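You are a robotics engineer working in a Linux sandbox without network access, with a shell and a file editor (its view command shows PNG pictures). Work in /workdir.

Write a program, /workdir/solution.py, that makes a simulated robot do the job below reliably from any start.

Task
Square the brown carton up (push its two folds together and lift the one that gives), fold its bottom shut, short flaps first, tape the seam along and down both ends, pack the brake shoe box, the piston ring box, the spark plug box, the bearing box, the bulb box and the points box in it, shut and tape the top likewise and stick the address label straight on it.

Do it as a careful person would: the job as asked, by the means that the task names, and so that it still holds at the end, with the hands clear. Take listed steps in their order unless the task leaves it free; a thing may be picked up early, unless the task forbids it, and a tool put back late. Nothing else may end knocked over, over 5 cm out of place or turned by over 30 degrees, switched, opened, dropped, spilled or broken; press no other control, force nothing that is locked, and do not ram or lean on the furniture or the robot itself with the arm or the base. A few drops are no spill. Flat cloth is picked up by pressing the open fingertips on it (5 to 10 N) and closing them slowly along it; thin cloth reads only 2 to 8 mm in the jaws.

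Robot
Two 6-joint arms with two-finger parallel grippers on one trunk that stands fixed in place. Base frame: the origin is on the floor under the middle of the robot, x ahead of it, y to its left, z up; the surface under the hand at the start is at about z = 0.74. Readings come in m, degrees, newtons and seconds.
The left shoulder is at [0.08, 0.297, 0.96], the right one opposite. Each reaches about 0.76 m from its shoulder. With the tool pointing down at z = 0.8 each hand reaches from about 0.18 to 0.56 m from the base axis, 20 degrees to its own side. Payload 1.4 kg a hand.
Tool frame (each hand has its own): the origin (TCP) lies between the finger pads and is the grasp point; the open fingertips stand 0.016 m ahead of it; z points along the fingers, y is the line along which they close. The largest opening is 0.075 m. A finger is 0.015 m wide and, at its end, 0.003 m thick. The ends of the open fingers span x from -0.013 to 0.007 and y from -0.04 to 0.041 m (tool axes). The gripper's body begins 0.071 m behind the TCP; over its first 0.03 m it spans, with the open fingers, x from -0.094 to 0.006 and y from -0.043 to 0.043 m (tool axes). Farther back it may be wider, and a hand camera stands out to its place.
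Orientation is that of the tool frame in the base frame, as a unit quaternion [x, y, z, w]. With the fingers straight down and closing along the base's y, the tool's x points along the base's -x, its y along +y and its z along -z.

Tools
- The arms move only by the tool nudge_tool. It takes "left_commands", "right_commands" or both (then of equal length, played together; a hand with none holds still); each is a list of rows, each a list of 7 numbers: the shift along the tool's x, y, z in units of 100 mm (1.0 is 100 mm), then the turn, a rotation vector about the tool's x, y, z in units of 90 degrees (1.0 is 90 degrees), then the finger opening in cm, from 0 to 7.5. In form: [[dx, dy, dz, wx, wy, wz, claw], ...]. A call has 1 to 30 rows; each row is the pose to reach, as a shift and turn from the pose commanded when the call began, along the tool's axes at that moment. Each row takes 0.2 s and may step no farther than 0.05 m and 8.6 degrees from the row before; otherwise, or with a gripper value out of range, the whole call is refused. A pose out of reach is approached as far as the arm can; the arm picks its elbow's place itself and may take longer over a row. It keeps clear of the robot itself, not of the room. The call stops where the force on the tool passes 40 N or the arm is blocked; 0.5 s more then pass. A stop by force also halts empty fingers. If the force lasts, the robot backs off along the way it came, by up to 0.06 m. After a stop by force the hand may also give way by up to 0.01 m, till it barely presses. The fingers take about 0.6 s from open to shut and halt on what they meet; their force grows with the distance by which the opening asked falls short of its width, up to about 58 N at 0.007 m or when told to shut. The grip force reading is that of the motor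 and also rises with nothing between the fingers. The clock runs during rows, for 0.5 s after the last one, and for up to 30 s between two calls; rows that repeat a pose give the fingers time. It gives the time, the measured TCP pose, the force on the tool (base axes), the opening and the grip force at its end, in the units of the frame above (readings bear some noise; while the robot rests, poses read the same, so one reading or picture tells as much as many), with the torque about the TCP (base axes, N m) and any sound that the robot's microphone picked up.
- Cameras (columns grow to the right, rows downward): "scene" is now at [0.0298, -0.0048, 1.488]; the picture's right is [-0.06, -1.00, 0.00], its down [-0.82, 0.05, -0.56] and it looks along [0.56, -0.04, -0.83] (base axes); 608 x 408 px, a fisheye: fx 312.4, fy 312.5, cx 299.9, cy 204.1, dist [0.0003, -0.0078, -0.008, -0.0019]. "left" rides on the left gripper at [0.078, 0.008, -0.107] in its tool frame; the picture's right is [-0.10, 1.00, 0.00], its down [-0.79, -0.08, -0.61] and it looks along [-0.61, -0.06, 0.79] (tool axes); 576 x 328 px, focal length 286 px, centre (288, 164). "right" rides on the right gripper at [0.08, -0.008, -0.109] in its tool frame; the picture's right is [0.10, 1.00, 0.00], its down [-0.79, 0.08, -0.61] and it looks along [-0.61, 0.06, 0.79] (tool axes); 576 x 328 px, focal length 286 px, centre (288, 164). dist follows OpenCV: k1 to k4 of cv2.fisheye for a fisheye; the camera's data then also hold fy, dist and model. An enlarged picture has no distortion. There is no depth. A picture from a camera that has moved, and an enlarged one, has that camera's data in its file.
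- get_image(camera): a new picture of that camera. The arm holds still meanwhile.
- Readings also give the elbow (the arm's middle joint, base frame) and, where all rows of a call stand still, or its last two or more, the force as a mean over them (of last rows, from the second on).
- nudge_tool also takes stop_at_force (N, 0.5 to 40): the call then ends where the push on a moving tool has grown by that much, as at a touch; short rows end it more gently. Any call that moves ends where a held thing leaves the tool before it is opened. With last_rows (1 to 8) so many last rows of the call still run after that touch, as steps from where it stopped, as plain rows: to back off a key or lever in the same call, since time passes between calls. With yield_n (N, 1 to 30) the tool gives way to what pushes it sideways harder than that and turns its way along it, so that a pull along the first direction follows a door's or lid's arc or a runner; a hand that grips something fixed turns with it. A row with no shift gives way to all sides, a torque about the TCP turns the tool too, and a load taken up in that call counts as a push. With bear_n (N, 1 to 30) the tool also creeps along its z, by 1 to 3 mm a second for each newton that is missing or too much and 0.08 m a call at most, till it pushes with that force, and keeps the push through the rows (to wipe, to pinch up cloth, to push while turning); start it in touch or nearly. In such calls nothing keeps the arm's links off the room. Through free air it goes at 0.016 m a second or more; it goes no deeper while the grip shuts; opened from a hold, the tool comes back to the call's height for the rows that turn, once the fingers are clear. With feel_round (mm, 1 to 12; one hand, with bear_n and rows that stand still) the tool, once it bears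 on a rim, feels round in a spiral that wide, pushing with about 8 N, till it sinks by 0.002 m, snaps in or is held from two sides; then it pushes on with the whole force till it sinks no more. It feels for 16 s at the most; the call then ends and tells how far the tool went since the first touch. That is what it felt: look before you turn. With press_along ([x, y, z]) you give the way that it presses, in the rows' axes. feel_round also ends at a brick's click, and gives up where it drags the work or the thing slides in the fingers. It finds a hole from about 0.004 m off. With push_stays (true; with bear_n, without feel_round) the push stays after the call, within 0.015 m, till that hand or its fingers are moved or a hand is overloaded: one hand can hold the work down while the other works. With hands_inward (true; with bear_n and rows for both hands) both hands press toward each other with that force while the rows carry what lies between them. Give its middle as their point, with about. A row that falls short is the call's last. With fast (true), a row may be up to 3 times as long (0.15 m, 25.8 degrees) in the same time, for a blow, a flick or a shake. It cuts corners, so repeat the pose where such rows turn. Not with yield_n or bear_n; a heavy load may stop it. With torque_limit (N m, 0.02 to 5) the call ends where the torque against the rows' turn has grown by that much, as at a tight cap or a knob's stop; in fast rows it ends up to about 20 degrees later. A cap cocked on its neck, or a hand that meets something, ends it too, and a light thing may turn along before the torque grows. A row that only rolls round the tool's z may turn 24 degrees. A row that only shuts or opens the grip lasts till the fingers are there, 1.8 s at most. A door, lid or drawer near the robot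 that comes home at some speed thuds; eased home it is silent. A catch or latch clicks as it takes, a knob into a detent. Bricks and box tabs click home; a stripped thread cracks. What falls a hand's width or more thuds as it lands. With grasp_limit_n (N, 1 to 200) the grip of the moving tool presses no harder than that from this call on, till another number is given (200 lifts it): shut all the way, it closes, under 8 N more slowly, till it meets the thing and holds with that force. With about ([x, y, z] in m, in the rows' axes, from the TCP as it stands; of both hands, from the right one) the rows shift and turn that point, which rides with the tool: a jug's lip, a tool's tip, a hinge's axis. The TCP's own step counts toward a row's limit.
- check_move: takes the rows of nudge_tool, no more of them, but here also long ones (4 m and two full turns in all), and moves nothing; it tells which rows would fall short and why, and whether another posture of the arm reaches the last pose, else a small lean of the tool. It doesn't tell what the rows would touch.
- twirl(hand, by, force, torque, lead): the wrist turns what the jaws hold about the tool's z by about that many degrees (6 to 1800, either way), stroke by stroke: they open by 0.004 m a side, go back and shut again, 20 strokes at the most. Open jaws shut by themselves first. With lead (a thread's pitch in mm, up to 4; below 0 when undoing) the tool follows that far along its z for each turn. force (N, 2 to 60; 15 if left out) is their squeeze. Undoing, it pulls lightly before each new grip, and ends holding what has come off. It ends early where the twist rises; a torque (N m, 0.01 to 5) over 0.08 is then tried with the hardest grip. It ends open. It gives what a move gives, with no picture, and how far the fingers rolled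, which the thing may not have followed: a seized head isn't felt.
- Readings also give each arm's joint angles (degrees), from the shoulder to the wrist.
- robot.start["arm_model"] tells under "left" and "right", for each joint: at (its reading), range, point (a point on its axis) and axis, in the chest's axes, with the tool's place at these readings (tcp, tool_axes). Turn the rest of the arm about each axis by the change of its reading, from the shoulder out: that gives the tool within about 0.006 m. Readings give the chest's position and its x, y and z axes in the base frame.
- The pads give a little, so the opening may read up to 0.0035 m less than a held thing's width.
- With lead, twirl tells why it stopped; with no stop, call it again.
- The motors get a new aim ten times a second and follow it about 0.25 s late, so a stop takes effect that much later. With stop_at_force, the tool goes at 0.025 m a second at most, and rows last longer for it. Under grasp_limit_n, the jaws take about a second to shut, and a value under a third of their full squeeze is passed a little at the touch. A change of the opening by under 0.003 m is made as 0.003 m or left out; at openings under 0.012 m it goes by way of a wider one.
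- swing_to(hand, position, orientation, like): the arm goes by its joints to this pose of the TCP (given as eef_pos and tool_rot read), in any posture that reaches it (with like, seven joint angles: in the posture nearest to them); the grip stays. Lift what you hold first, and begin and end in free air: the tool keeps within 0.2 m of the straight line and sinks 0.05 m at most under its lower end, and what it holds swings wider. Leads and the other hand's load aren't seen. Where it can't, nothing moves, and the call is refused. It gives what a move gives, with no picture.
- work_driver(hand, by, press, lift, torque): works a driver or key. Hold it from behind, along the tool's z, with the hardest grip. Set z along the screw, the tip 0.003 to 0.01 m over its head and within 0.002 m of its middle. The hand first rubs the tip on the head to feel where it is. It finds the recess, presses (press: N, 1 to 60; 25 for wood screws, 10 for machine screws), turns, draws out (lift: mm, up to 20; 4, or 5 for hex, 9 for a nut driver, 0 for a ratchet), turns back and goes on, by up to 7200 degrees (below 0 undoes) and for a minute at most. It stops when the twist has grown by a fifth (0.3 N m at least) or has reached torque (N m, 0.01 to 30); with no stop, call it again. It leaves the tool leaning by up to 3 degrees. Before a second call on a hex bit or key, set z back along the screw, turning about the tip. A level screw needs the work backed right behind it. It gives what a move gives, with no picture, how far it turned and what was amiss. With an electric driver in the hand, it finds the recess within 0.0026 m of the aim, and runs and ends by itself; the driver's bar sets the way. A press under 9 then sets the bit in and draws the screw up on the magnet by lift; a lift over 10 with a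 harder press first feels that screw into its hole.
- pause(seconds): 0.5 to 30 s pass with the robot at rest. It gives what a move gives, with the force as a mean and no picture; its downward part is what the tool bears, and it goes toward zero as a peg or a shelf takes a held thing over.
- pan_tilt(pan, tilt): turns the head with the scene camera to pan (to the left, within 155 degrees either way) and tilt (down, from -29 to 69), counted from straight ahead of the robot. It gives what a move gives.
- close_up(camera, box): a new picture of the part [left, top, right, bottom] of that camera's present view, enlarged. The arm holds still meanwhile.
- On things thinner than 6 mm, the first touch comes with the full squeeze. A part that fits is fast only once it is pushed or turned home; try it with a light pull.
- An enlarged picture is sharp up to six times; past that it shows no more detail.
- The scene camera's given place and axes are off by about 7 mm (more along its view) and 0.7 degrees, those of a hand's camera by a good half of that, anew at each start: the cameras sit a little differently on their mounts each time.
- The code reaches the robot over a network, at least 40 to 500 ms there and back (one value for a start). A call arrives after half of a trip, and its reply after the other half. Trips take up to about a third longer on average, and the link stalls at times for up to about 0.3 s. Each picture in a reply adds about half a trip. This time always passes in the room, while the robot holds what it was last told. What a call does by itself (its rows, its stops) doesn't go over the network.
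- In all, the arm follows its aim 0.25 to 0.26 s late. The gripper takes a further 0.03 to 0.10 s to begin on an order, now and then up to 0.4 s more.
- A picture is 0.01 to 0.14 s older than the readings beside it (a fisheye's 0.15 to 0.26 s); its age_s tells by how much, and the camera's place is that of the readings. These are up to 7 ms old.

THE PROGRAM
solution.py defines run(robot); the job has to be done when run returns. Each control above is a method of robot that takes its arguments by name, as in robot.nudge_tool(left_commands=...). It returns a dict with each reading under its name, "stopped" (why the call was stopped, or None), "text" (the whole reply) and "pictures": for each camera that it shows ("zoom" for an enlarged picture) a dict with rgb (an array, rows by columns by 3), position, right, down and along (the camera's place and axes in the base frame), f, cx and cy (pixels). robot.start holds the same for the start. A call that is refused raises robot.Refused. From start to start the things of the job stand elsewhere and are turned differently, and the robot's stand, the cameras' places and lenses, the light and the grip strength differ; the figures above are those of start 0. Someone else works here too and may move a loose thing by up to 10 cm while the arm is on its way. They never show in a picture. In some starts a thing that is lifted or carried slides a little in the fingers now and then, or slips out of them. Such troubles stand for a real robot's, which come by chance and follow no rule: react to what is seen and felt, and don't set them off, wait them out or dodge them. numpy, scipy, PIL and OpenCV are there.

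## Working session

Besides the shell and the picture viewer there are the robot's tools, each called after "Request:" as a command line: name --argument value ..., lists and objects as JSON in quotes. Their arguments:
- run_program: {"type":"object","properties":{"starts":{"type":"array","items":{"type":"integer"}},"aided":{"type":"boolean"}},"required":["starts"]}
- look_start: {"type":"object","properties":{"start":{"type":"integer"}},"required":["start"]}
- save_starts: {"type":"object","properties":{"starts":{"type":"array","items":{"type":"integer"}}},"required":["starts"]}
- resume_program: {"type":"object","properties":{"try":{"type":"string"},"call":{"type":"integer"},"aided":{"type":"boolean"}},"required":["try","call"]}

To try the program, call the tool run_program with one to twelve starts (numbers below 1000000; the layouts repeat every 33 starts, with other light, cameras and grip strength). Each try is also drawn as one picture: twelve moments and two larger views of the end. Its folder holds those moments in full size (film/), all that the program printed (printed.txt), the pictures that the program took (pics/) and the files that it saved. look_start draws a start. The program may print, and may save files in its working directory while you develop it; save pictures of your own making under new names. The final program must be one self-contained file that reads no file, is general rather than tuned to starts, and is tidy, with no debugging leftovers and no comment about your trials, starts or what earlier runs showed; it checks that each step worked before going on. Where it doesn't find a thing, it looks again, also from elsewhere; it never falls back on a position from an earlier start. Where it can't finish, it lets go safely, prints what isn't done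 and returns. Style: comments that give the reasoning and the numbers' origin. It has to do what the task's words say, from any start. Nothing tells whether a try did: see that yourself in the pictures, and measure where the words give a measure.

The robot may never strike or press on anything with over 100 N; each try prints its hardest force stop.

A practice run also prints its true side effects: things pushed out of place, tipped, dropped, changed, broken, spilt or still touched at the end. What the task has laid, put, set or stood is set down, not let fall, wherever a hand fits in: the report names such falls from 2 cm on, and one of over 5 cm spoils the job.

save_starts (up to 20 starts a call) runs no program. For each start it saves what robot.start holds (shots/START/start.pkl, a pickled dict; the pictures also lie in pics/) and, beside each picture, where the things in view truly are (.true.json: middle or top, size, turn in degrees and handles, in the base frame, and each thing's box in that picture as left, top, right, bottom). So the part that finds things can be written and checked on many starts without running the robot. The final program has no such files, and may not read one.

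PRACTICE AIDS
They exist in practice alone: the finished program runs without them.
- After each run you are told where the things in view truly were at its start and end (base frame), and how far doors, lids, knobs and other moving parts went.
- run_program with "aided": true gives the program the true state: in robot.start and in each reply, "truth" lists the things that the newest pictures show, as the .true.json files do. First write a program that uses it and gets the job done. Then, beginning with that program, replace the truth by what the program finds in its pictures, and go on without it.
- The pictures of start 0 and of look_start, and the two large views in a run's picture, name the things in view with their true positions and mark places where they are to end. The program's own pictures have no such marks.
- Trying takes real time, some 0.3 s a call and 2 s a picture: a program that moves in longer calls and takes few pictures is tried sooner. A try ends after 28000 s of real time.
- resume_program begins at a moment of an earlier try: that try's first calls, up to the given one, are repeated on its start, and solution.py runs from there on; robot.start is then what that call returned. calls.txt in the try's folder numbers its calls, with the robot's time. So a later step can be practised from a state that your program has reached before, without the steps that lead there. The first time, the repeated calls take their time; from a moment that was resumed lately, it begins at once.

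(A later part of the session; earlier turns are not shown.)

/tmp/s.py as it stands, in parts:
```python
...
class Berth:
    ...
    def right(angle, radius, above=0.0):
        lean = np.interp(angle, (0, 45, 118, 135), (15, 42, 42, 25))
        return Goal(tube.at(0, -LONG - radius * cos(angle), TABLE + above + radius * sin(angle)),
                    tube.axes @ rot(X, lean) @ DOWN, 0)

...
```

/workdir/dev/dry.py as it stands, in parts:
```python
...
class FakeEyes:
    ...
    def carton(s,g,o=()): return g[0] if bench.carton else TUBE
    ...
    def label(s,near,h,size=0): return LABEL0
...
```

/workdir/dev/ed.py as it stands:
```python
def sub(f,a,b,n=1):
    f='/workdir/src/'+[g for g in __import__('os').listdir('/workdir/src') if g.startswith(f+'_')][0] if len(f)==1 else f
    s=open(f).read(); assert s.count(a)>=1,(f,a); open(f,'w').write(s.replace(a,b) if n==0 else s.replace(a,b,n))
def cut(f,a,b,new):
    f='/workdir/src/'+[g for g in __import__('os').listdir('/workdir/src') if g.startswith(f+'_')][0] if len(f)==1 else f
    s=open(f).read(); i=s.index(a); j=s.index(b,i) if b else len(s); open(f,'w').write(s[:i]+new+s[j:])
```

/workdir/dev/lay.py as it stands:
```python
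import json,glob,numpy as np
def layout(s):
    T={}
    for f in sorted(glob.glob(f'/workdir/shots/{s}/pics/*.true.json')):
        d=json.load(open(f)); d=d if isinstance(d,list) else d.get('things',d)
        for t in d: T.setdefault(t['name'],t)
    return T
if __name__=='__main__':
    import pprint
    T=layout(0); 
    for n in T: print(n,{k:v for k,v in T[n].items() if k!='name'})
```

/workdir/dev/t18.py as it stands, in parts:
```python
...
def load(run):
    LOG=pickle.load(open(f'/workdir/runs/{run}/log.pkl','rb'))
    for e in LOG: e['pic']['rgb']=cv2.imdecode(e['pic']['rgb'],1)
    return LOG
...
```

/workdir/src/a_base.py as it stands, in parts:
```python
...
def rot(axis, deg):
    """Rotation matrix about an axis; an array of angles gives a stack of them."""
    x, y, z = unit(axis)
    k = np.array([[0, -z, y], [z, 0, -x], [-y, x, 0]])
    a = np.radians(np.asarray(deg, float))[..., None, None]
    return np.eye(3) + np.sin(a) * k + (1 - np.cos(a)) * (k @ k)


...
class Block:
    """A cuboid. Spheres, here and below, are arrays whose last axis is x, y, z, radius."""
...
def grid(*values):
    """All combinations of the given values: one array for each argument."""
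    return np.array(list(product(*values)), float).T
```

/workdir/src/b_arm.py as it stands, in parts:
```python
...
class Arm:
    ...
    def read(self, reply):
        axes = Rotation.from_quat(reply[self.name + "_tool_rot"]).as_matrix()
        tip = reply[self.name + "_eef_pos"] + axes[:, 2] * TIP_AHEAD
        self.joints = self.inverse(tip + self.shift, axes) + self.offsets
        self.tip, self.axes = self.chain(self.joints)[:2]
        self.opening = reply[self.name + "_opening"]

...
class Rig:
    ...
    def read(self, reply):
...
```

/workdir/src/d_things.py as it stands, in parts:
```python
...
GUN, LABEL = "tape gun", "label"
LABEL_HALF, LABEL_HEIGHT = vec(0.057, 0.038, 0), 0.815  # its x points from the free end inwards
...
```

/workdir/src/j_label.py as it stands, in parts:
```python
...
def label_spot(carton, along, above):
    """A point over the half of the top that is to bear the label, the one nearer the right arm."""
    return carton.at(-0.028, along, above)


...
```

```bash
cd /workdir; cat src/g_boxes.py
```

```text
# ------------------------------------------------------------------------------------------ boxes

@dataclass
class Berth:
    """A box's place in the carton and how it is held for it.

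    The hand fits into the carton only upright and in its near half, and its camera stops it 4 cm
    above the floor. So a box is taken by its near end with the fingers tilted forwards: with the
    hand upright again, its far end reaches down to the floor.
    """

    along: float  # where along the carton
    lean: float  # of the hand towards the nearer end wall, to keep its body off it
    floor: float  # the height of what it is put on, above the carton's floor
    tilt: float  # of the fingers when they take it
    height: float  # of the fingertips above its underside
    inset: float  # of the fingertips from its near end


# The low boxes go to the ends and the stack to the middle, which leaves the short flaps room to be
# bent in past level.
BERTHS = {
    "spark plug box": Berth(-0.077, -18, 0, 20, 0.013, 0.022),
    "points box": Berth(0.075, 18, 0, 20, 0.011, 0.018),
    "brake shoe box": Berth(-0.032, 0, 0, 10, 0.019, 0.026),
    "bulb box": Berth(0.026, 0, 0, 10, 0.021, 0.02),
    "bearing box": Berth(0, 0, 0.038, 0, 0.009, 0.02),
    "piston ring box": Berth(0, 0, 0.06, 0, 0.007, 0.02),
}
BOX_GRIP = 20  # N: holds the heaviest box by its end, and dents none


@dataclass
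class Grasp:
    """A way to take a box across its y, or with arrays for fields, many ways."""

    box: Block
    tilt: float  # of the fingers, towards the box's x
    inset: float
    height: float
    lean: float = 0.0  # the jaws may be out of level and askew; shutting, they bring the box round
    skew: float = 0.0

    @property
    def jaws(self):
        return min(WIDE, 2 * self.box.half[1] + 0.024)

    def pose(self):
        box, inset, height = self.box, np.array(self.inset)[..., None], np.array(self.height)[..., None]
        return (box.centre + (inset - box.half[0]) * box.axes[..., 0] + (height - box.half[2]) * Z,
                box.axes @ rot(Z, self.skew) @ rot(X, self.lean) @ rot(Y, -self.tilt) @ DOWN)

    def ease(self, bench, arm, things):
        return bench.ease_from_above(arm, *self.pose(), things, self.jaws)

    def pick(self, index):
        return replace(self, **{key: value[index] for key, value in vars(self).items()
                                if isinstance(value, np.ndarray)})


def facings(box):
    """The box with its x along each way from which the jaws can span it."""
    turns = [Block(box.centre, box.axes @ rot(Z, 90 * k), box.half[[k % 2, 1 - k % 2, 2]])
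             for k in range(4)]
    return [turn for turn in turns if 2 * turn.half[1] < WIDE - 0.015]


def packing_grasp(bench, name, box, things):
    """The left hand's grasp for putting a box in its berth, or None if it lies awkwardly."""
    berth, found = BERTHS[name], [(0.6, None)]
    tilts = np.arange(-5.0, min(berth.tilt + 21, 31), 5)
    for facing in facings(box):
        if facing.half[0] >= facing.half[1] and facing.axes[0, 0] > -0.3:
            grasps = Grasp(facing, tilts, berth.inset, berth.height)
            ease = grasps.ease(bench, bench.left, things)
            merit = np.minimum(ease, 1.1) - 0.01 * abs(tilts - berth.tilt) * (ease > 0.9)
            found.append((merit.max(), grasps.pick(merit.argmax())))
    return max(found, key=lambda f: f[0])[1]


def carrying_grasps(bench, box, things):
    """The plainest grasp for each arm, facing and tilt, the best first."""
    found = []
    for arm, facing in product(bench.arms, facings(box)):
        half = facing.half
        tilt, inset, lean, skew = grid(np.r_[-10:50:4, 50:60:2], (0.009, 0.014, 0.022, min(half[0], 0.04)),
                                       (-16, -7, 0, 7, 16), (-20, 0, 20))
        grasps = Grasp(facing, tilt, inset, 0, lean, skew)
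        # The lower finger stays 4 mm off the table and the upper one 6 mm below the box's top.
        rise = grasps.jaws / 2 * abs(sin(lean))
        grasps.height = np.maximum(0.005 + 0.007 * abs(sin(tilt)) + rise, half[2])
        grasps.height = np.maximum(grasps.height, (2 * half[2] - 0.0061 - rise) * (tilt > 50))
        ease = grasps.ease(bench, arm, things)
        usable = (ease > 0.4) & (grasps.height + rise < 2 * half[2] - 0.006)
        merit = (np.minimum(ease, 1.2) - 0.006 * abs(tilt) - 0.02 * abs(lean) - 0.02 * abs(skew)
                 + np.minimum(inset / half[0], 0.7) - 0.2 * (half[0] < half[1]))
        for low in range(-10, 59, 12):
            if (group := np.flatnonzero(usable & (tilt >= low) & (tilt < low + 12))).size:
                best = group[merit[group].argmax()]
                found.append((merit[best], arm, grasps.pick(best)))
    return sorted(found, key=lambda f: -f[0])


def take_box(bench, arm, name, grasp):
    box = grasp.box
    bench.descend(arm, name, Goal(*grasp.pose(), grasp.jaws))
    axes = (rot(Y, -grasp.tilt) @ DOWN).T
    centre = axes @ ((box.centre - arm.tip) @ box.axes * (1, 0, 1))  # the jaws centre it
    bench.lift(arm, Load(name, Block(centre, axes, box.half), box, 2 * box.half[1]), BOX_GRIP)


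def free_places(bench, box, things):
    """A stack of places at which a box and the fingers beside it have room."""
    edge, cell = bench.eyes.edge, 0.005
    xs, ys = np.arange(edge - 0.1, 0.85, cell), np.arange(-0.25, 0.8, cell)
    cells = grid(xs, ys, [TABLE + 0.004], [0]).T.reshape(len(xs), len(ys), 4)
    room = np.min([thing.gap(cells) for thing in things] + [cells[..., 0] - edge + 0.022], 0)
    x, y, yaw = grid(np.arange(edge + 0.04, 0.68, 0.015), np.arange(-0.1, 0.64, 0.015),
                     range(-105, 106, 15))
    centres, axes = np.c_[x, y, x * 0 + TABLE + box.half[2]], rot(Z, yaw)
    footprint = grid(np.linspace(-1, 1, 7), np.linspace(-1, 1, 5), [0]) * (box.half + 0.014 * Y)[:, None]
    covered = (centres[..., None] + axes @ footprint)[:, :2] - vec(xs[0], ys[0])[:, None]
    free = room[tuple(np.rint(covered / cell).astype(int).swapaxes(0, 1))].min(1) > 0.019
    return Block(centres[free], axes[free], box.half)


def awkwardness(bench, place, zone):
    """How bad a place, or each of a stack, is for a box that the left hand is to pack: in metres
    from the best one, which is straight ahead of the left arm with the box pointing at it."""
    askew = bearing(place.axes[..., 0]) - bearing(place.centre - bench.left.base)
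    askew = wrap(askew + 90 * (place.half[0] < place.half[1]), 90 if np.ptp(place.half[:2]) == 0 else 180)
    return (norm(place.centre[..., :2] - (0.42, 0.38)) + 0.001 * abs(askew)
            + 0.5 * intrudes(place, zone))


def intrudes(place, zone):
    points = grid(np.linspace(-1, 1, 5), (-1, 0, 1), [0]).T * place.half
    points = place.centre[..., None, :] + points @ np.swapaxes(place.axes, -1, -2)
    spheres = np.concatenate([points, 0 * points[..., :1]], -1)
    return np.any([part.gap(spheres).min(-1) < 0 for part in zone], 0)


def carry_box(bench, name, zone):
    """Carry a box out of the zone to where it can be taken for packing, or else part of the way.
    False if no arm can make it lie better than it does."""
    box = bench.items[name]
    things = bench.things(box)
    later = bench.things(box, bench.carton) + packing_place(bench).blocks()

    def cost(place):
        return awkwardness(bench, place, zone) + 0.3 * (not packing_grasp(bench, name, place, later))

    bar, plan = cost(box) - 0.04, None
    grasps = carrying_grasps(bench, box, things)
    for merit, arm, grasp in grasps[:8]:
        handicap = 0.3 * (grasps[0][0] - merit)
        places = free_places(bench, grasp.box, things)
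        rough = awkwardness(bench, places, zone) + handicap
        reached = slack(arm.inverse(*replace(grasp, box=places, lean=0, skew=0).pose())) > 8
        order = [k for k in np.argsort(rough) if reached[k] and rough[k] < bar][:900]
        places = Block(places.centre[order], places.axes[order], places.half)
        ease = replace(grasp, box=places, lean=0, skew=0).ease(bench, arm, things)
        for k in np.flatnonzero(ease > min(0.7, grasp.height / 0.02))[:40]:
            place = Block(places.centre[k], places.axes[k], places.half)
            if rough[order[k]] < bar and (full := cost(place) + handicap) < bar:
                bar, plan = full, (arm, grasp, place)
    if plan:
        arm, grasp, place = plan
        take_box(bench, arm, name, grasp)
        bench.put_down(arm, place)
        if place.half[0] < place.half[1]:
            bench.items[name] = lying(place.centre, yaw_of(place) + 90, box.half)
    return bool(plan)


def turn_box(bench, name):
    """Push one end of a far box that lies crosswise, so that its other end swings towards the arm.
    Pushed at an end, a bar turns about the point 0.21 of its length past its middle."""
    box = bench.items[name]
    things, half = bench.things(box), box.half
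    tilt, roll = grid(range(10, 71, 10), (-90, -45, 0, 45, 90))
    found = [(0.5, None, None)]
    for arm in bench.arms:
        out = bearing(box.centre - arm.base)
        askew = wrap(out - yaw_of(box), 180)
        if abs(askew) < 30 or half[0] < 0.03:
            continue
        sense, pivot = np.sign(askew), box.centre - 0.42 * half[0] * heading(out - askew)
        yaws = out - np.linspace(askew, 15 * sense, 6)
        stages = [lying(pivot + 0.42 * half[0] * heading(yaw), yaw, half) for yaw in yaws]
        tips = [stage.centre + stage.axes @ vec(half[0] - 0.01, -sense * (half[1] + gap), 0.013 - half[2])
                for stage, gap in zip(stages[:1] + stages + stages[-1:], (0.02, *[0.002] * 6, 0.015))]
        axes = tilted(out, tilt, roll)
        ease = np.minimum(bench.ease_from_above(arm, tips[0], axes, things + [box], 0),
                          bench.ease_from_above(arm, tips[-2], axes, things, 0))
        merit = np.minimum(ease, 1.2) - 0.003 * tilt - 0.001 * abs(roll)
        if min(part.gap(stages[-1].points()).min() for part in bench.fixtures) > 0:
            found.append((merit.max(), arm, [Goal(tip, axes[merit.argmax()], 0) for tip in tips], stages))
    _, arm, path, *stages = max(found, key=lambda f: f[0])
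    if arm:
        bench.descend(arm, name, path[0])
        bench.rig.move({arm: path[1:]}, step=0.006)
        bench.items[name] = stages[0][-1]
        bench.rig.move({arm: path[-1].moved(0.07 * Z)})
    return bool(arm)


def shift_box(bench, name, zone, depth=2):
    """Make one move towards a better place for a box. If the hands can't get at it, first move
    one of those that lie before it."""
    box = bench.see(name)
    if carry_box(bench, name, zone) or turn_box(bench, name):
        bench.rest()
        bench.see(name)
        return
    out = bearing(box.centre - bench.left.base)
    lane = lying(box.centre - 0.07 * heading(out), out, vec(0.15, 0.085, 0.05))
    others = [other for other in bench.boxes() if other != name and intrudes(bench.items[other], [lane])]
    if not others or not depth:
        raise Trouble(f"the {name} can't be got at")
    nearest = min(others, key=lambda other: norm(bench.items[other].centre - lane.centre))
    shift_box(bench, nearest, zone + [lane], depth - 1)


def packing_place(bench):
    """Where the carton stands for packing: near and a little to the left, for the left hand."""
    return Carton(vec(max(0.39, bench.eyes.edge + 0.075), max(0.08, bench.spot[1]), 0), 0, inverted=False)


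def squaring_place(bench):
    """Where the flat carton is squared: the right hand needs room between it and the gun."""
    return Tube(vec(bench.spot[0] + 0.025, max(0.02, beside_gun(bench) + 0.34), 0), 0, 0)


def make_room(bench):
    """Clear the boxes from where the carton will be squared and turned, and from behind there."""
    x, y = squaring_place(bench).centre[:2]
    left = packing_place(bench).centre[1] + 0.11
    zone = [lying((0.5, left - 0.4), 0, vec(0.4, 0.4, 0.05)),
            lying((x - 0.01, max(y + 0.19, left + 0.04) - 0.4), 0, vec(0.16, 0.4, 0.05)),
            lying((x + 0.045, y + 0.15), 0, vec(0.06, 0.1, 0.05))]  # the left hand lies low here
    # Boxes are put down 5 mm clear of the zone, so that one put a little short may stay.
    wider = [replace(part, half=part.half + 0.005) for part in zone]
    for _ in range(3 * len(BOXES)):
        amiss = [name for name in BOXES if intrudes(bench.items[name], zone)]
        if not amiss:
            return
        name = min(amiss, key=lambda name: norm(bench.items[name].centre - bench.left.base))
        bench.attempt(shift_box, name, wider)
    raise Trouble("there is no good place for the " + name)


def pack_box(bench, name, grasp):
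    rig, arm, berth, carton = bench.rig, bench.left, BERTHS[name], bench.carton
    take_box(bench, arm, name, grasp)
    held = arm.load.thing
    axes = carton.axes @ rot(X, berth.lean) @ rot(Y, 3) @ DOWN
    # The box ends 10 mm from the near wall, and the hand's body as far from the far one.
    hangs = -(held.corners() @ axes[2]).min()
    height = max(TABLE + 2 * CARD + berth.floor + hangs, 0.785 + 0.0003 * abs(berth.lean))
    inside = Goal(carton.at(-0.038, berth.along, 0) * FLAT + height * Z, axes)
    clear = carton.top + FLAP + 0.015 + hangs

    def at(z):
        return inside.moved(axes[:, 2] * (z - height) / axes[2, 2])

    bench.approach({arm: at(clear)})
    bench.check_hold(arm)
    for z in np.linspace(clear, height, 4)[1:]:
        rig.move({arm: at(z)}, step=0.012, turn=4, hold=1)
        arm.correct([X, Y] if z < height + 0.01 else np.eye(3))
    bench.let_go(arm, arm.load.width + 0.007)
    rig.move({arm: at(clear)}, step=0.015)
    bench.rest(arm)


def pack_next(bench):
    """Pack a box that lies handy, or else make one lie so. The stack comes last."""
    slide(bench, packing_place(bench))
    lowest = min(BERTHS[name].floor for name in bench.boxes())
    names = sorted((name for name in bench.boxes() if BERTHS[name].floor == lowest),
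                   key=lambda name: norm(bench.items[name].centre - bench.left.base))

    def grasp(name):
        return packing_grasp(bench, name, bench.items[name], bench.things(bench.items[name]))

    name = next(filter(grasp, names), names[0])
    bench.see(name)
    if grasp(name):
        pack_box(bench, name, grasp(name))
    else:
        carton = bench.carton.blocks()[0]  # the carton hides what lies close behind it
        shift_box(bench, name, [Block(carton.centre + 0.08 * X, carton.axes, carton.half + (0.1, 0.03, 0))])


def pack(bench):
    for _ in range(4 * len(BOXES)):
        if not bench.boxes():
            return
        bench.attempt(pack_next)
    raise Trouble("the boxes don't come to hand")
```

```bash
cd /workdir; cat src/f_bench.py; cat src/k_run.py
```

```text
# ------------------------------------------------------------------------------------------ bench

# High and to the sides, where the arms hide nothing on the table.
REST = {"left": vec(-15, 0, 80, 45, 90, 0), "right": vec(0, 0, 80, 45, 90, 0)}
# Whatever lies about on the table unnoticed stays below this layer.
CLUTTER = Block(vec(0.6, 0, TABLE), np.eye(3), vec(0.42, 1, 0.035))


class Bench:
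    """The robot at the table, and what it knows of the things on it."""

    def __init__(self, robot):
        self.rig = Rig(robot)
        self.left, self.right = self.arms = self.rig.arms
        self.eyes = Eyes(self.rig)
        self.fixtures = [wall_at(-0.385)]  # until the wall is seen: just beyond the right shoulder
        self.items = {}  # the gun and the boxes by name, while they lie on the table
        self.carton = self.label = self.feeder = None
        self.spot = self.gun_home = None

    def loose(self, *without):
        return [thing for thing in (self.carton, self.feeder, *self.items.values())
                if thing and not any(thing is other for other in without)]

    def things(self, *without):
        return self.fixtures + [block for thing in self.loose(*without) for block in thing.blocks()]

    def boxes(self):
        return [name for name in BOXES if name in self.items]

    def go(self, goals):
        self.rig.travel(goals, self.things() + [CLUTTER])

    def rest(self, *arms):
        self.go({arm: Goal(*arm.chain(REST[arm.name])[:2]) for arm in arms or self.arms})

    def ease(self, arm, tips, axes, things, opening):
        """How easy poses are to take: 1 with 8 degrees left in each joint and 6 mm of room."""
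        q = arm.inverse(tips, axes)
        ease = slack(q) / 8
        if (ok := ease > 0).any():
            ease[ok] = np.minimum(ease[ok], self.rig.clearance(arm, q[ok], things, opening) / 0.006)
        return ease

    def ease_from_above(self, arm, tips, axes, things, opening):
        return np.minimum(*(self.ease(arm, tips + up * Z, axes, things, opening) for up in (0, 0.06)))

    def see_carton(self, *guesses):
        others = [part for thing in self.items.values() for part in thing.parts()]
        self.carton = self.eyes.seek("the carton", self.eyes.carton, guesses or [self.carton], others)
        return self.carton

    def glance(self, name):
        """The gun or a box near where it was, or None."""
        if name == GUN:
            return self.eyes.gun(self.items[GUN].origin)
        return name in self.items and self.eyes.box(name, self.items[name], self.carton)

    def see(self, name):
        def find():
            return self.glance(name) or name != GUN and self.eyes.boxes([name], self.carton).get(name)

        self.items[name] = self.eyes.seek("the " + name, find)
        return self.items[name]

    def approach(self, goals):
        """Bring the hands next to the carton, and make sure that it is still there."""
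        before = self.carton
        self.go(goals)
        self.rig.settle(*goals)
        if shifted(before, self.see_carton()):
            raise Trouble("the carton has moved")
        self.carton = before  # the view without the arms in it was the better one

    def descend(self, arm, name, goal):
        """Bring a hand down to the gun or a box, having made sure that it is still there."""
        rig, before = self.rig, self.items[name]
        period = 360 if name == GUN else 90
        self.go({arm: goal.moved(0.07 * Z)})
        seen = self.glance(name)
        if not seen or shifted(before, seen, 0.009, 10, period):  # or else the hand hides it
            self.rest(arm)
            if shifted(before, self.see(name), 0.004, 5, period):
                raise Trouble(f"the {name} has moved")
            self.go({arm: goal.moved(0.07 * Z)})
        rig.move({arm: goal.moved(0.035 * Z)}, step=0.015)
        rig.settle(arm)
        rig.move({arm: goal}, step=0.008, hold=1)
        arm.correct()
        rig.move({arm: goal}, hold=1)

    def lift(self, arm, load, force):
        """Shut the jaws on a thing and lift it."""
        jaws = arm.aim.jaws
        self.rig.grip(arm, 0, force)
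        arm.load = load
        if not arm.holds():
            self.let_go(arm, jaws)
            raise Trouble(f"the {load.name} is not in the hand")
        del self.items[load.name]
        self.rig.move({arm: arm.aim.moved(0.075 * Z)}, step=0.012)
        self.check_hold(arm)

    def lost(self, arm):
        """Whether the gun or box has left the hand. The search for it starts where it lay."""
        if arm.load and arm.load.source and not arm.holds():
            self.items[arm.load.name], arm.load = arm.load.source, None
            return True
        return False

    def check_hold(self, arm):
        name = arm.load.name
        if self.lost(arm):
            raise Trouble(f"the {name} has slipped out of the hand")

    def let_go(self, arm, opening):
        self.rig.grip(arm, opening)
        arm.load = None

    def put_down(self, arm, place):
        rig, load, goal = self.rig, arm.load, arm.holding(place)
        self.go({arm: goal.moved(0.07 * Z)})
        self.check_hold(arm)
        rig.move({arm: goal.moved(0.025 * Z)}, step=0.015)
        rig.settle(arm)
        rig.move({arm: goal.moved(0.002 * Z)}, step=0.006, hold=1)
        arm.load = replace(load, weight=0)  # the hand sinks until the table bears the thing
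        rig.move({arm: goal.moved(-0.002 * Z)}, hold=1)
        self.let_go(arm, min(WIDE, load.width + 0.026))
        self.items[load.name] = place
        rig.move({arm: arm.aim.moved(0.08 * Z)})

    def back_off(self):
        """Stop pushing, draw the hands away, put back what they hold, and go to rest."""
        for arm in self.arms:
            arm.trim = np.zeros(3)
        self.rig.move({arm: Goal(arm.tip, arm.axes) for arm in self.arms}, hold=2)
        for arm in self.arms:
            self.lost(arm)
        for arm, _ in product(self.arms, range(6)):
            if self.rig.clearance(arm, arm.joints, self.things()) < 0.015:
                away = 0.02 * (Z - arm.axes[:, 2])
                self.rig.move({arm: arm.aim.moved(away)}, step=0.01)
        for arm in sorted(self.arms, key=lambda arm: bool(arm.load)):
            if arm.load and arm.load.source:
                self.put_down(arm, arm.load.source)
            self.rest(arm)
            if self.rig.adrift:
                self.rig.anchor(arm)
        self.rig.adrift = False

    def attempt(self, action, *args, tries=4):
        """Do action(bench, *args); after trouble, back off and begin it anew."""
        troubled = False
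        for left in reversed(range(tries)):
            try:
                if troubled:
                    self.back_off()
                return action(self, *args)
            except (Trouble, self.rig.robot.Refused) as trouble:
                if not left:
                    raise Trouble(trouble) from trouble
                print(f"{trouble}; trying again")
                troubled = True


def survey(bench):
    """Find everything. Where to look first follows from the table's near edge and its right end."""
    eyes = bench.eyes
    eyes.seek("the carton", eyes.balance)
    eyes.seek("the instruction card", eyes.room)
    corner = vec(eyes.edge, eyes.wall, 0)
    bench.see_carton(bench.carton or Tube(corner + vec(0.15, 0.58, 0), 0, 0))
    bench.label = eyes.seek("the label", eyes.label, corner + vec(0.33, 0.1, 0), LABEL_HEIGHT, 0.5)
    bench.feeder = feeder_of(bench.label)
    bench.items = eyes.boxes(BOXES, bench.carton)
    bench.items[GUN] = eyes.seek("the tape gun", eyes.gun, corner + vec(0.22, 0.22, Gun.HEIGHT))
    for name in BOXES.keys() - bench.items.keys():
        bench.see(name)
    bench.fixtures = [wall_at(eyes.wall), eyes.card, *eyes.clutter(bench.loose())]
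    # Both arms work best at x = 0.41 straight ahead; the carton has to stay on the table as it
    # is turned there, and clear of the gun.
    bench.spot = vec(np.clip(0.41, eyes.edge + 0.105, eyes.edge + 0.19),
                     max(0.03, beside_gun(bench) + 0.16), 0)


def beside_gun(bench):
    return max(block.corners()[:, 1].max() for block in bench.items[GUN].blocks())


def touch_table(bench, arm, axes):
    """Set the shut fingertips on a free part of the table; False if there is none in reach."""
    tips = grid(np.arange(bench.eyes.edge + 0.03, 0.66, 0.02), np.arange(-0.42, 0.43, 0.02),
                [TABLE + 0.04]).T
    # Judged 4 cm higher, things and all, so that the table itself does not count. Until now the
    # hand's place is in doubt by 1.5 cm.
    things = [Block(thing.centre + 0.04 * Z, thing.axes, thing.half + 0.008) for thing in bench.things()]
    ease = np.minimum(bench.ease(arm, tips, axes, things, 0) / 4,
                      slack(arm.inverse(tips - 0.06 * Z, axes)) / 15)
    best = np.argmax(np.minimum(ease, 1) - 0.5 * norm(tips[:, :2] - (0.42, 0.1 * arm.side)))
    if ease[best] < 0.7:
        return False
    bench.go({arm: Goal(tips[best] + 0.02 * Z, axes, 0)})
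    # Aimed 18 mm below the table, the fingers touch it for certain, with about 3 N.
    bench.rig.move({arm: Goal(tips[best] - 0.02 * Z, axes)}, step=0.012)
    bench.rig.move({arm: Goal(tips[best] - 0.058 * Z, axes)}, step=0.005, hold=2)
    return True


def calibrate(bench):
    """Bring the head camera and both arms into agreement with each other and with the table.

    Each hand shows its fingertips to the camera in several postures, and touches the table in
    some. Least squares then gives the camera's mounting error and each arm's joint offsets.
    """
    rig, eyes = bench.rig, bench.eyes
    sights, touches = [], []

    def show(arm):
        if seen := eyes.fingertip(arm):
            sights.append((arm, arm.joints, *seen))

    for arm in bench.arms:
        side = arm.side
        for towards, tilt, roll in ((-20, 10, 0), (-90, 48, -60), (-10, 36, 0)):
            if touch_table(bench, arm, tilted(towards * side, tilt, roll * side)):
                touches.append((arm, arm.joints))
                show(arm)
                rig.move({arm: arm.aim.moved(0.08 * Z)})
        for along, height, tilt, roll in ((0.1, 0.84, 50, -130), (-0.04, 0.86, 55, -40),
                                          (0.06, 0.98, 55, -100)):
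            # On the line from the camera to the carton, the fingers stand out against it.
            behind = bench.carton.at(-0.03, along * side - 0.075, TABLE)
            tip = lerp(behind, eyes.head["position"],
                       (height - TABLE) / (eyes.head["position"][2] - TABLE))
            bench.go({arm: Goal(tip, tilted(-80 * side, tilt, roll * side), 0)})
            show(arm)
        bench.rest(arm)

    def misfit(x):
        """In standard deviations: 1 mm for a measurement, and for the unknowns what the robot's
        description leads one to expect. Only the first wrist joint is off by whole degrees."""
        eyes.mount = x[:6] * vec(0.005, 0.005, 0.007, 0.45, 0.45, 0.45)
        for arm, p in zip(bench.arms, x[6:].reshape(2, 8)):
            arm.calibrate(np.r_[p[:5] * vec(0.4, 0.4, 0.4, 3, 1), 0], p[5:] * 0.002)
        errors = []
        for arm, q, view, pixel in sights:
            view.remount(eyes.mount)
            tip = arm.chain(q)[0]
            errors += list((view.project(tip) - pixel) / view.scale(tip))
        for arm, q in touches:
            tip, axes, _, _ = arm.chain(q)
            errors.append(tip[2] + (FINGERS @ axes[2]).min() - TABLE)
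        return np.r_[np.array(errors) / 0.001, x]

    if min(sum(sight[0] is arm for sight in sights) for arm in bench.arms) < 3:
        raise Trouble("the fingertips were not seen often enough")
    misfit(least_squares(misfit, np.zeros(22), loss="soft_l1", f_scale=2).x)


def get_ready(bench):
    bench.rest()
    survey(bench)
    calibrate(bench)
    survey(bench)


# -------------------------------------------------------------------------------------------- job

STEPS = (
    ("looking over the table", get_ready),
    ("making room", make_room),
    ("squaring the carton", square),
    ("standing it on its top", stand_on_top),
    ("folding the short bottom flaps", fold_short_flaps),
    ("folding the long bottom flaps", fold_long_flaps),
    ("taping the bottom", tape),
    ("laying the carton down", lay_down),
    ("standing it upright", stand_upright),
    ("packing the boxes", pack),
    ("folding the short top flaps", fold_short_flaps),
    ("folding the long top flaps", fold_long_flaps),
    ("taping the top", tape),
    ("sticking on the label", stick_label),
    ("putting the tape gun back", return_gun),
)


def run(robot):
    bench = Bench(robot)
    for number, (_, step) in enumerate(STEPS):
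        try:
            bench.attempt(step)
        except Trouble as trouble:
            print(f"Stopped: {trouble}. Not done:", ", ".join(what for what, _ in STEPS[number:]))
            with suppress(Trouble, robot.Refused):
                bench.back_off()
            return
    print("Done.")
```

```bash
cd /workdir; cat dev/dry.py; cat src/j_label.py
```

```text
exec(open('base.py').read())
from lay import layout
import traceback
STIFFNESS=STIFFNESS*1e6
def quat(R): return Rotation.from_matrix(R).as_quat()
class Robot:
    class Refused(Exception): pass
    def __init__(s):
        s.P={'left':(vec(.2994,.2535,.9553),DOWN,.075),'right':(vec(.272,-.022,.956),DOWN,.075)}; s.t=0; s.calls=0; s.pics=0; s.start=s.reply(); s.hook=None
    def reply(s):
        r=dict(stopped=None,text='heard: rip',t=s.t)
        for h,(p,R,o) in s.P.items(): r[h+'_eef_pos']=p; r[h+'_tool_rot']=quat(R); r[h+'_opening']=o
        return r
    def pause(s,seconds): s.t+=seconds; return s.reply()
    def nudge_tool(s,left_commands=None,right_commands=None,**k):
        C={h:np.array(c) for h,c in(('left',left_commands),('right',right_commands)) if c}; P0=dict(s.P); s.calls+=1
        for i in range(len(next(iter(C.values())))):
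            for h,c in C.items():
                p,R,_=P0[h]; n=(p+R@c[i,:3]*.1,R@turned(c[i,3:6]*90),c[i,6]/100)
                assert norm(n[0]-s.P[h][0])<.05 and norm(turn_between(n[1],s.P[h][1]))<8.6,(h,i,norm(n[0]-s.P[h][0]))
                s.P[h]=n[:2]+(max(n[2],W.get(h,0)),)
            s.t+=.2; s.hook(C)
        s.t+=.7; return s.reply()
W={}; LASTN=[0]
class FakeEyes:
    def __init__(s,rig): s.head={'position':vec(.03,0,1.488)}; s.edge,s.wall=EDGE,WALLY; s.card=lying((EDGE+.6,WALLY+.55),0,vec(.1,.2,.17))
    def seek(s,what,f,*a): robot.pics+=1; return f(*a)
    def balance(s): return True
    def room(s): return True
    def carton(s,g,o=()): return g[0] if bench.carton else TUBE
    def gun(s,near): return bench.items.get(GUN,GUN0)
    def held_gun(s,a,h): return h
    def label(s,near,h,size=0): return LABEL0
    def boxes(s,names,c): return {n:BX[n] for n in names}
    def box(s,n,g,c): robot.pics+=1; return g
    def clutter(s,k): return [lying((EDGE+.22,WALLY+1.08+.1),0,vec(.18,.1,.025))]
    def fingertip(s,arm):
        robot.pics+=1
        class V:
            def remount(s,m): pass
            def project(s,t): return vec(0,0)
            def scale(s,t): return 1
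        return V(),vec(0,0)
Eyes=FakeEyes
_lift,_lg,_sv,_cal,_pd,_tb,_tu=Bench.lift,Bench.let_go,Arm.solve,calibrate,Bench.put_down,take_box,turn_box
def lift(b,arm,load,f): LASTN[0]=load.name; W[arm.name]=load.width-.002; _lift(b,arm,load,f)
def let_go(b,arm,o): W.pop(arm.name,0); _lg(b,arm,o)
def put_down(b,arm,t): NOTE.append('>%.2f,%.2f'%tuple(t.centre[:2])); _pd(b,arm,t)
Bench.lift,Bench.let_go,Bench.put_down=lift,let_go,put_down
def calibrate(b):
    if not os.environ.get('C'): return
    _cal(b)
    for a in b.arms: a.calibrate(np.zeros(6),np.zeros(3))
def take_box(b,arm,name,g): NOTE.append('%s:%s(%d,%d%s)'%(arm.name[0],name[:3],g.tilt,g.inset*1e3,',l%d,s%d'%(g.lean,g.skew) if g.lean or g.skew else '')); _tb(b,arm,name,g)
def turn_box(b,name):
    r=_tu(b,name); NOTE.append(('TURN ' if r else 'STUCK ')+name[:3]); return r
_tt=touch_table
def touch_table(b,a,x):
    r=_tt(b,a,x)
    if not r: NOTE.append('notouch')
    return r
def solve(s,tip,axes):
    q=_sv(s,tip,axes); t,a=s.chain(q)[:2]; l=norm(turn_between(a,axes))
    if l>M.get('lean',(2,))[0]: M['lean']=(round(l),s.name,tip.round(2).tolist(),'miss %.0f'%(norm(t-tip)*1e3))
    return q
Arm.solve=solve
def hook(C):
    S={}
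    for a in bench.arms:
        p,R,o=robot.P[a.name]; S[a]=a.spheres(a.inverse(p+R[:,2]*.016,R),round(o,3))
    G={'arms':apart(S[bench.left],S[bench.right]).min()}
    for a in bench.arms:
        if a.name in C:
            for n,t in [('wall',bench.fixtures[0])]+list(zip(('card','clutter'),bench.fixtures[1:]))+[('feeder',bench.feeder)]*bool(bench.feeder)+[(n[:3] if n!=GUN else 'gun',b) for n,t in bench.items.items() for b in t.blocks() if not(a.load and a.load.name==n or W.get(a.name) and n==LASTN[0])]:
                G[a.name[0]+n]=min(G.get(a.name[0]+n,9),t.gap(S[a]).min())
    for n,g in G.items():
        if g<M.get(n,.004 if n!='arms' else .01): M[n]=round(g,3)
STANDS=json.load(open('stands.json'))
quiet=os.environ.get('Q'); last=int(os.environ.get('N',99))
for st in map(int,sys.argv[1:]):
    T=layout(st); EDGE,WALLY=STANDS[str(st)]; t=T.get('brown carton')
    if t: TUBE=Tube(vec(*t['centre'][:2],0),t['yaw']+90,0)
    else: TUBE=Tube(vec(EDGE+.18,WALLY+.56,0),0,0)
    t=T.get('red tape gun',dict(centre=[EDGE+.212,WALLY+.225],yaw=5)); GUN0=Gun(vec(*t['centre'][:2],Gun.HEIGHT),rot(Z,t['yaw']))
    t=T.get('address label',dict(centre=[EDGE+.29,WALLY+.1,.815],yaw=-90)); LABEL0=Block(vec(*t['centre']),rot(Z,t['yaw']+90),LABEL_HALF)
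    BX={n:lying(T[n]['centre'],T[n]['yaw'],BOXES[n][1]/2) for n in BOXES}
    robot=Robot(); robot.hook=hook; bench=Bench(robot); W.clear(); print('== start',st,EDGE,WALLY)
    for k,(what,step) in enumerate(STEPS[:last]):
        if os.environ.get('B') and k>1:
            if k!=9: continue
            bench.carton=packing_place(bench)
        M={}; NOTE=[]; t0=time.time()
        try: step(bench)
        except Trouble as e: print('  ',what,'TROUBLE',e,NOTE); break
        if step in(make_room,pack): M={k:v for k,v in M.items() if k=='lean' or v<-.001}
        if step is not make_room: M={k:v for k,v in M.items() if not (step in(tape,return_gun) and k=='rgun' and v>-.006)}
        if not quiet or M or NOTE: print('  ',what,'t=%d calls=%d pics=%d cpu %.0f'%(robot.t,robot.calls,robot.pics,time.time()-t0) if not quiet else '',{k:(v if k=='lean' else float(v)) for k,v in M.items()},*NOTE)
# ------------------------------------------------------------------------------------------ label

LABEL_INSET = 0.04  # from the label's middle to the fingertips, on its free end


def label_spot(carton, along, above):
    """A point over the half of the top that is to bear the label, the one nearer the right arm."""
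    return carton.at(-0.028, along, above)


def take_label(bench):
    """Pinch the end that overhangs the feeder and draw the label off."""
    rig, arm, eyes = bench.rig, bench.right, bench.eyes
    slide(bench, replace(bench.carton, centre=bench.spot, yaw=LABEL_YAW))
    label = bench.label = eyes.seek("the label", eyes.label, bench.label.centre, LABEL_HEIGHT)
    inwards = label.axes[:, 0]
    tip = label.centre - LABEL_INSET * inwards
    # The jaws are above and below it, the fingers dipping by 30 degrees and swung aside for reach.
    swings = np.arange(-45, 11, 5.0)
    axes = label.axes @ rot(Y, 30) @ rot(Z, swings) @ frame(X, Z)
    ease = np.min([bench.ease(arm, tip + by, axes, bench.things(bench.feeder), 0.03) for by in
                   (0, -0.05 * inwards, 0.12 * Z - 0.1 * inwards)], 0)
    grasp = Goal(tip, axes[np.argmax(np.minimum(ease, 2) - 0.02 * abs(swings))], 0.022)
    bench.go({arm: grasp.moved(0.06 * Z - 0.05 * inwards, jaws=0.03)})
    rig.move({arm: grasp.moved(-0.045 * inwards, jaws=0.03)}, step=0.015)
    rig.settle(arm)
    rig.move({arm: grasp}, step=0.008, hold=1)
    arm.correct()
    rig.move({arm: grasp}, hold=1)
    rig.grip(arm, 0, 20)
    arm.load = Load(LABEL, Block(0.03 * Z, grasp.axes.T @ label.axes, vec(0.055, 0.04, 0.03)))
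    rig.move({arm: arm.aim.moved(0.12 * Z - 0.1 * inwards)}, step=0.008)
    bench.rest(arm)
    if eyes.label(label.centre, LABEL_HEIGHT):
        arm.load = None
        raise Trouble("the label has stayed on its feeder")


def on_label(carton, along, above, force=0):
    return Goal(label_spot(carton, along, above), tilted(-45, 45, -60), 0, -force * Z)


def lay_label(bench):
    """Lay the label on the top, its long side along the seam; the left hand pins it there."""
    rig, left, right, carton = bench.rig, bench.left, bench.right, bench.see_carton()
    axes = rot(Z, carton.yaw - 90) @ right.load.thing.axes.T

    def lay(along, above):
        return Goal(label_spot(carton, along, above), axes)

    bench.approach({right: lay(0.025, 0.095)})
    # The free end droops and touches first; the hand comes down along the arc of the paper.
    rig.move({right: [lay(0.025, 0.07), lay(0.035, 0.05), lay(0.045, 0.025), lay(0.05, 0.01)]},
             step=0.008, hold=1)
    right.load = None
    try:
        bench.go({left: on_label(carton, -0.035, 0.05)})
        rig.move({left: [on_label(carton, -0.035, 0.003, force) for force in (0, 5)]},
                 step=0.01, hold=2)
    finally:
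        bench.let_go(right, 0.01)
    rig.move({right: lay(0.085, 0.014)}, step=0.005)
    rig.move({right: lay(0.15, 0.05)}, step=0.012)
    bench.rest(right)
    rig.move({left: [on_label(carton, -0.035, above) for above in (0.003, 0.06)]}, step=0.01)
    bench.rest()


def stick_label(bench):
    """Take the label, lay it and press it on, going on from wherever an earlier go has left off."""
    rig, left, eyes = bench.rig, bench.left, bench.eyes
    if not bench.right.load and not eyes.label(bench.see_carton().centre, bench.carton.top + CARD):
        take_label(bench)
    if bench.right.load:
        lay_label(bench)
    carton = bench.see_carton()
    label = eyes.seek("the label", eyes.label, carton.centre, carton.top + CARD)
    middle = (label.centre - carton.centre) @ carton.axes[:, 1]
    bench.approach({left: on_label(carton, middle, 0.05)})
    for along in middle + vec(0, 0.04, -0.04):  # spot by spot; wiping would drag the label along
        stages = ((0.02, 0), (0.003, 0), (0.003, 6))
        rig.move({left: [on_label(carton, along, *stage) for stage in stages]}, step=0.01, hold=2)
        rig.move({left: [on_label(carton, along, *stage) for stage in stages[1::-1]]}, step=0.01)
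    rig.move({left: left.aim.moved(0.04 * Z)})
    bench.rest()
    label = eyes.seek("the label", eyes.label, carton.centre, carton.top + CARD)
    if abs(wrap(yaw_of(label) - carton.yaw, 90)) > 8:
        print("The label is not straight.")
```

```bash
cd /workdir/dev; python - <<'E'
s=open('dry.py').read()
s=s.replace("    def label(s,near,h,size=0): return LABEL0\n","""    def label(s,near,h,size=0):
        held=bench.right.load and bench.right.load.name==LABEL
        if held: s.taken=True
        taken=getattr(s,'taken',False)
        if h==LABEL_HEIGHT: return None if taken else LABEL0
        return Block(label_spot(bench.carton,0,0),rot(Z,bench.carton.yaw+90),LABEL_HALF) if taken and not held else None
""")
open('dry.py','w').write(s)
exec(open('ed.py').read())
sub('g',"grid(range(10, 71, 10), (-90, -45, 0, 45, 90))","grid(range(10, 71, 5), range(-90, 91, 30))")
E
(N=99 Q=1 timeout 500 python dry.py 0 7 > /tmp/a.txt 2>&1 &) ; B=1 Q=1 timeout 500 python dry.py 4 5 2>&1 | cut -c1-600; sleep 20; cut -c1-400 /tmp/a.txt
```

```text
== start 4 0.343 -0.433
   making room  {} l:poi(-2,22) >0.38,0.43 l:spa(14,40) >0.53,0.50 r:pis(52,9) >0.38,0.32 l:pis(-2,22) >0.50,0.56
   packing the boxes  {'lean': (13, 'left', [0.39, 0.1, 0.96], 'miss 0'), 'lbra': -0.018} l:poi(20,18) l:bul(10,20) l:spa(20,22) TURN bra l:bra(54,40) >0.41,0.38 l:bra(10,26) l:bea(34,22) >0.41,0.38 l:bea(0,20) l:pis(0,20)
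== start 5 0.293 -0.583
   making room TROUBLE there is no good place for the piston ring box ['l:bul(-2,35)', '>0.36,0.30', 'l:pis(52,28,l0,s20)', '>0.47,0.30', 'STUCK pis', 'TURN bul', 'STUCK pis', 'TURN bul', 'STUCK pis', 'TURN bul', 'STUCK pis', 'TURN bul', 'STUCK pis', 'TURN bul', 'STUCK pis', 'TURN bul', 'STUCK pis', 'TURN bul', 'STUCK pis', 'TURN bul', 'STUCK pis', 'TURN bul', 'STUCK pis', 'TURN bul', 'STUCK pis', 'TURN bul', 'STUCK pis', 'TURN bul', 'STUCK pis', 'TURN bul', 'STUCK pis', 'TURN bul', 'STUCK pis', 'TURN bul', 'STUCK pis', 'TURN bul']
== start 0 0.243 -0.533
   making room  {} l:poi(-2,22) >0.43,0.38 l:spa(-2,40) >0.42,0.45 l:pis(18,22) >0.31,0.43
   squaring the carton  {'lbra': 0.004}
   folding the long bottom flaps  {'arms': 0.005}
   taping the bottom  {} >0.34,-0.33 >0.34,-0.33
   packing the boxes  {'lean': (11, 'left', [0.36, 0.1, 0.96], 'miss 0')} l:bul(10,20) l:poi(20,18) l:spa(20,22) l:bra(10,26) l:bea(34,22) >0.42,0.38 l:bea(0,20) l:pis(0,20)
   folding the long top flaps  {'arms': 0.005}
   taping the top  {} >0.34,-0.33
   sticking on the label  {'rfeeder': -0.036, 'lean': (9, 'right', [0.28, -0.03, 0.89], 'miss 0')}
   putting the tape gun back  {} >0.49,-0.30
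== start 7 0.343 -0.583
   making room  {} l:pis(-2,22) >0.38,0.38 l:spa(-2,40) >0.40,0.29 l:poi(46,14) >0.55,0.33
   folding the long bottom flaps  {'arms': 0.005}
   taping the bottom  {} >0.43,-0.35 >0.43,-0.35
   packing the boxes  {'lean': (13, 'left', [0.39, 0.1, 0.96], 'miss 0')} l:spa(20,22) l:bul(10,20) l:poi(20,18) l:bra(38,40) >0.44,0.29 l:bra(10,26) l:bea(0,20) l:pis(0,20)
   folding the long top flaps  {'arms': 0.005}
   taping the top  {} >0.43,-0.35
   sticking on the label  {'rfeeder': -0.036, 'lean': (8, 'right', [0.31, -0.04, 0.89], 'miss 0')}
   putting the tape gun back  {} >0.59,-0.35
```

```bash
cd /workdir/dev; cat plan.py | head -30; python plan.py 5 4 17 23
```

```text
exec(open('/workdir/dev/base.py').read())
sys.path.insert(0,'/workdir/dev')
from lay import layout
ST=json.load(open('stands.json'))
ims=[]
for st in map(int,sys.argv[1:]):
    T=layout(st); e,w=ST[str(st)]; im=np.full((440,440,3),255,np.uint8)
    def px(p): p=np.array(p); return np.int32(np.stack([(0.7-p[...,1])*500,(1.0-p[...,0])*500],-1))
    cv2.line(im,px([e,.7]).tolist(),px([e,-.2]).tolist(),(0,0,0))
    for b in ((.06,.3),(.06,-.3)):
        for r in (.5,.6,.7): cv2.circle(im,px(b).tolist(),int(r*500),(220,220,220))
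    for n in BOXES:
        b=lying(T[n]['centre'],T[n]['yaw'],BOXES[n][1]/2); cv2.polylines(im,[cv2.convexHull(px(b.corners()))],True,(0,0,200)); cv2.putText(im,n[:3],px(b.centre).tolist(),0,.4,(0,0,0))
    t=T.get('brown carton',dict(centre=[e+.18,w+.56],yaw=-90)); tb=Tube(vec(*t['centre'][:2],0),t['yaw']+90,0); cv2.polylines(im,[cv2.convexHull(px(tb.parts()[0]))],True,(0,100,200))
    cv2.polylines(im,[cv2.convexHull(px(lying((e+.22,w+1.18),0,vec(.18,.1,.025)).corners()))],True,(100,100,100))
    cv2.polylines(im,[cv2.convexHull(px(lying((e+.6,w+.55),0,vec(.1,.2,.025)).corners()))],True,(100,200,100))
    cv2.putText(im,str(st),(5,15),0,.6,(0,0,0)); ims.append(im)
    print(st,e,w,{n[:3]:(np.round(T[n]['centre'][:2],2).tolist(),int(T[n]['yaw']),round(norm(vec(*T[n]['centre'][:2])-(.06,.3)),2)) for n in BOXES})
cv2.imwrite('/workdir/v/m.png',np.vstack([np.hstack(ims[:2]),np.hstack(ims[2:])]))
5 0.293 -0.583 {'bra': ([0.63, 0.4], 78, np.float64(0.58)), 'bul': ([0.34, 0.28], -109, np.float64(0.28)), 'spa': ([0.46, 0.37], 19, np.float64(0.4)), 'poi': ([0.64, 0.24], 132, np.float64(0.58)), 'bea': ([0.36, 0.4], -19, np.float64(0.32)), 'pis': ([0.7, 0.11], 132, np.float64(0.67))}
4 0.343 -0.433 {'bra': ([0.72, 0.49], 98, np.float64(0.69)), 'bul': ([0.42, 0.5], -20, np.float64(0.41)), 'spa': ([0.58, 0.33], 83, np.float64(0.52)), 'poi': ([0.41, 0.42], 125, np.float64(0.38)), 'bea': ([0.69, 0.35], -96, np.float64(0.63)), 'pis': ([0.72, 0.0], 22, np.float64(0.72))}
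17 0.343 -0.483 {'bra': ([0.65, 0.41], 80, np.float64(0.6)), 'bul': ([0.4, 0.3], -64, np.float64(0.34)), 'spa': ([0.75, 0.4], 109, np.float64(0.69)), 'poi': ([0.4, 0.46], -26, np.float64(0.37)), 'bea': ([0.48, 0.32], 9, np.float64(0.42)), 'pis': ([0.58, 0.28], -112, np.float64(0.52))}
23 0.243 -0.633 {'bra': ([0.53, 0.28], -68, np.float64(0.47)), 'bul': ([0.64, 0.29], -71, np.float64(0.59)), 'spa': ([0.34, 0.36], 114, np.float64(0.28)), 'poi': ([0.59, 0.11], -120, np.float64(0.56)), 'bea': ([0.62, -0.1], 37, np.float64(0.69)), 'pis': ([0.59, 0.02], 91, np.float64(0.6))}
```

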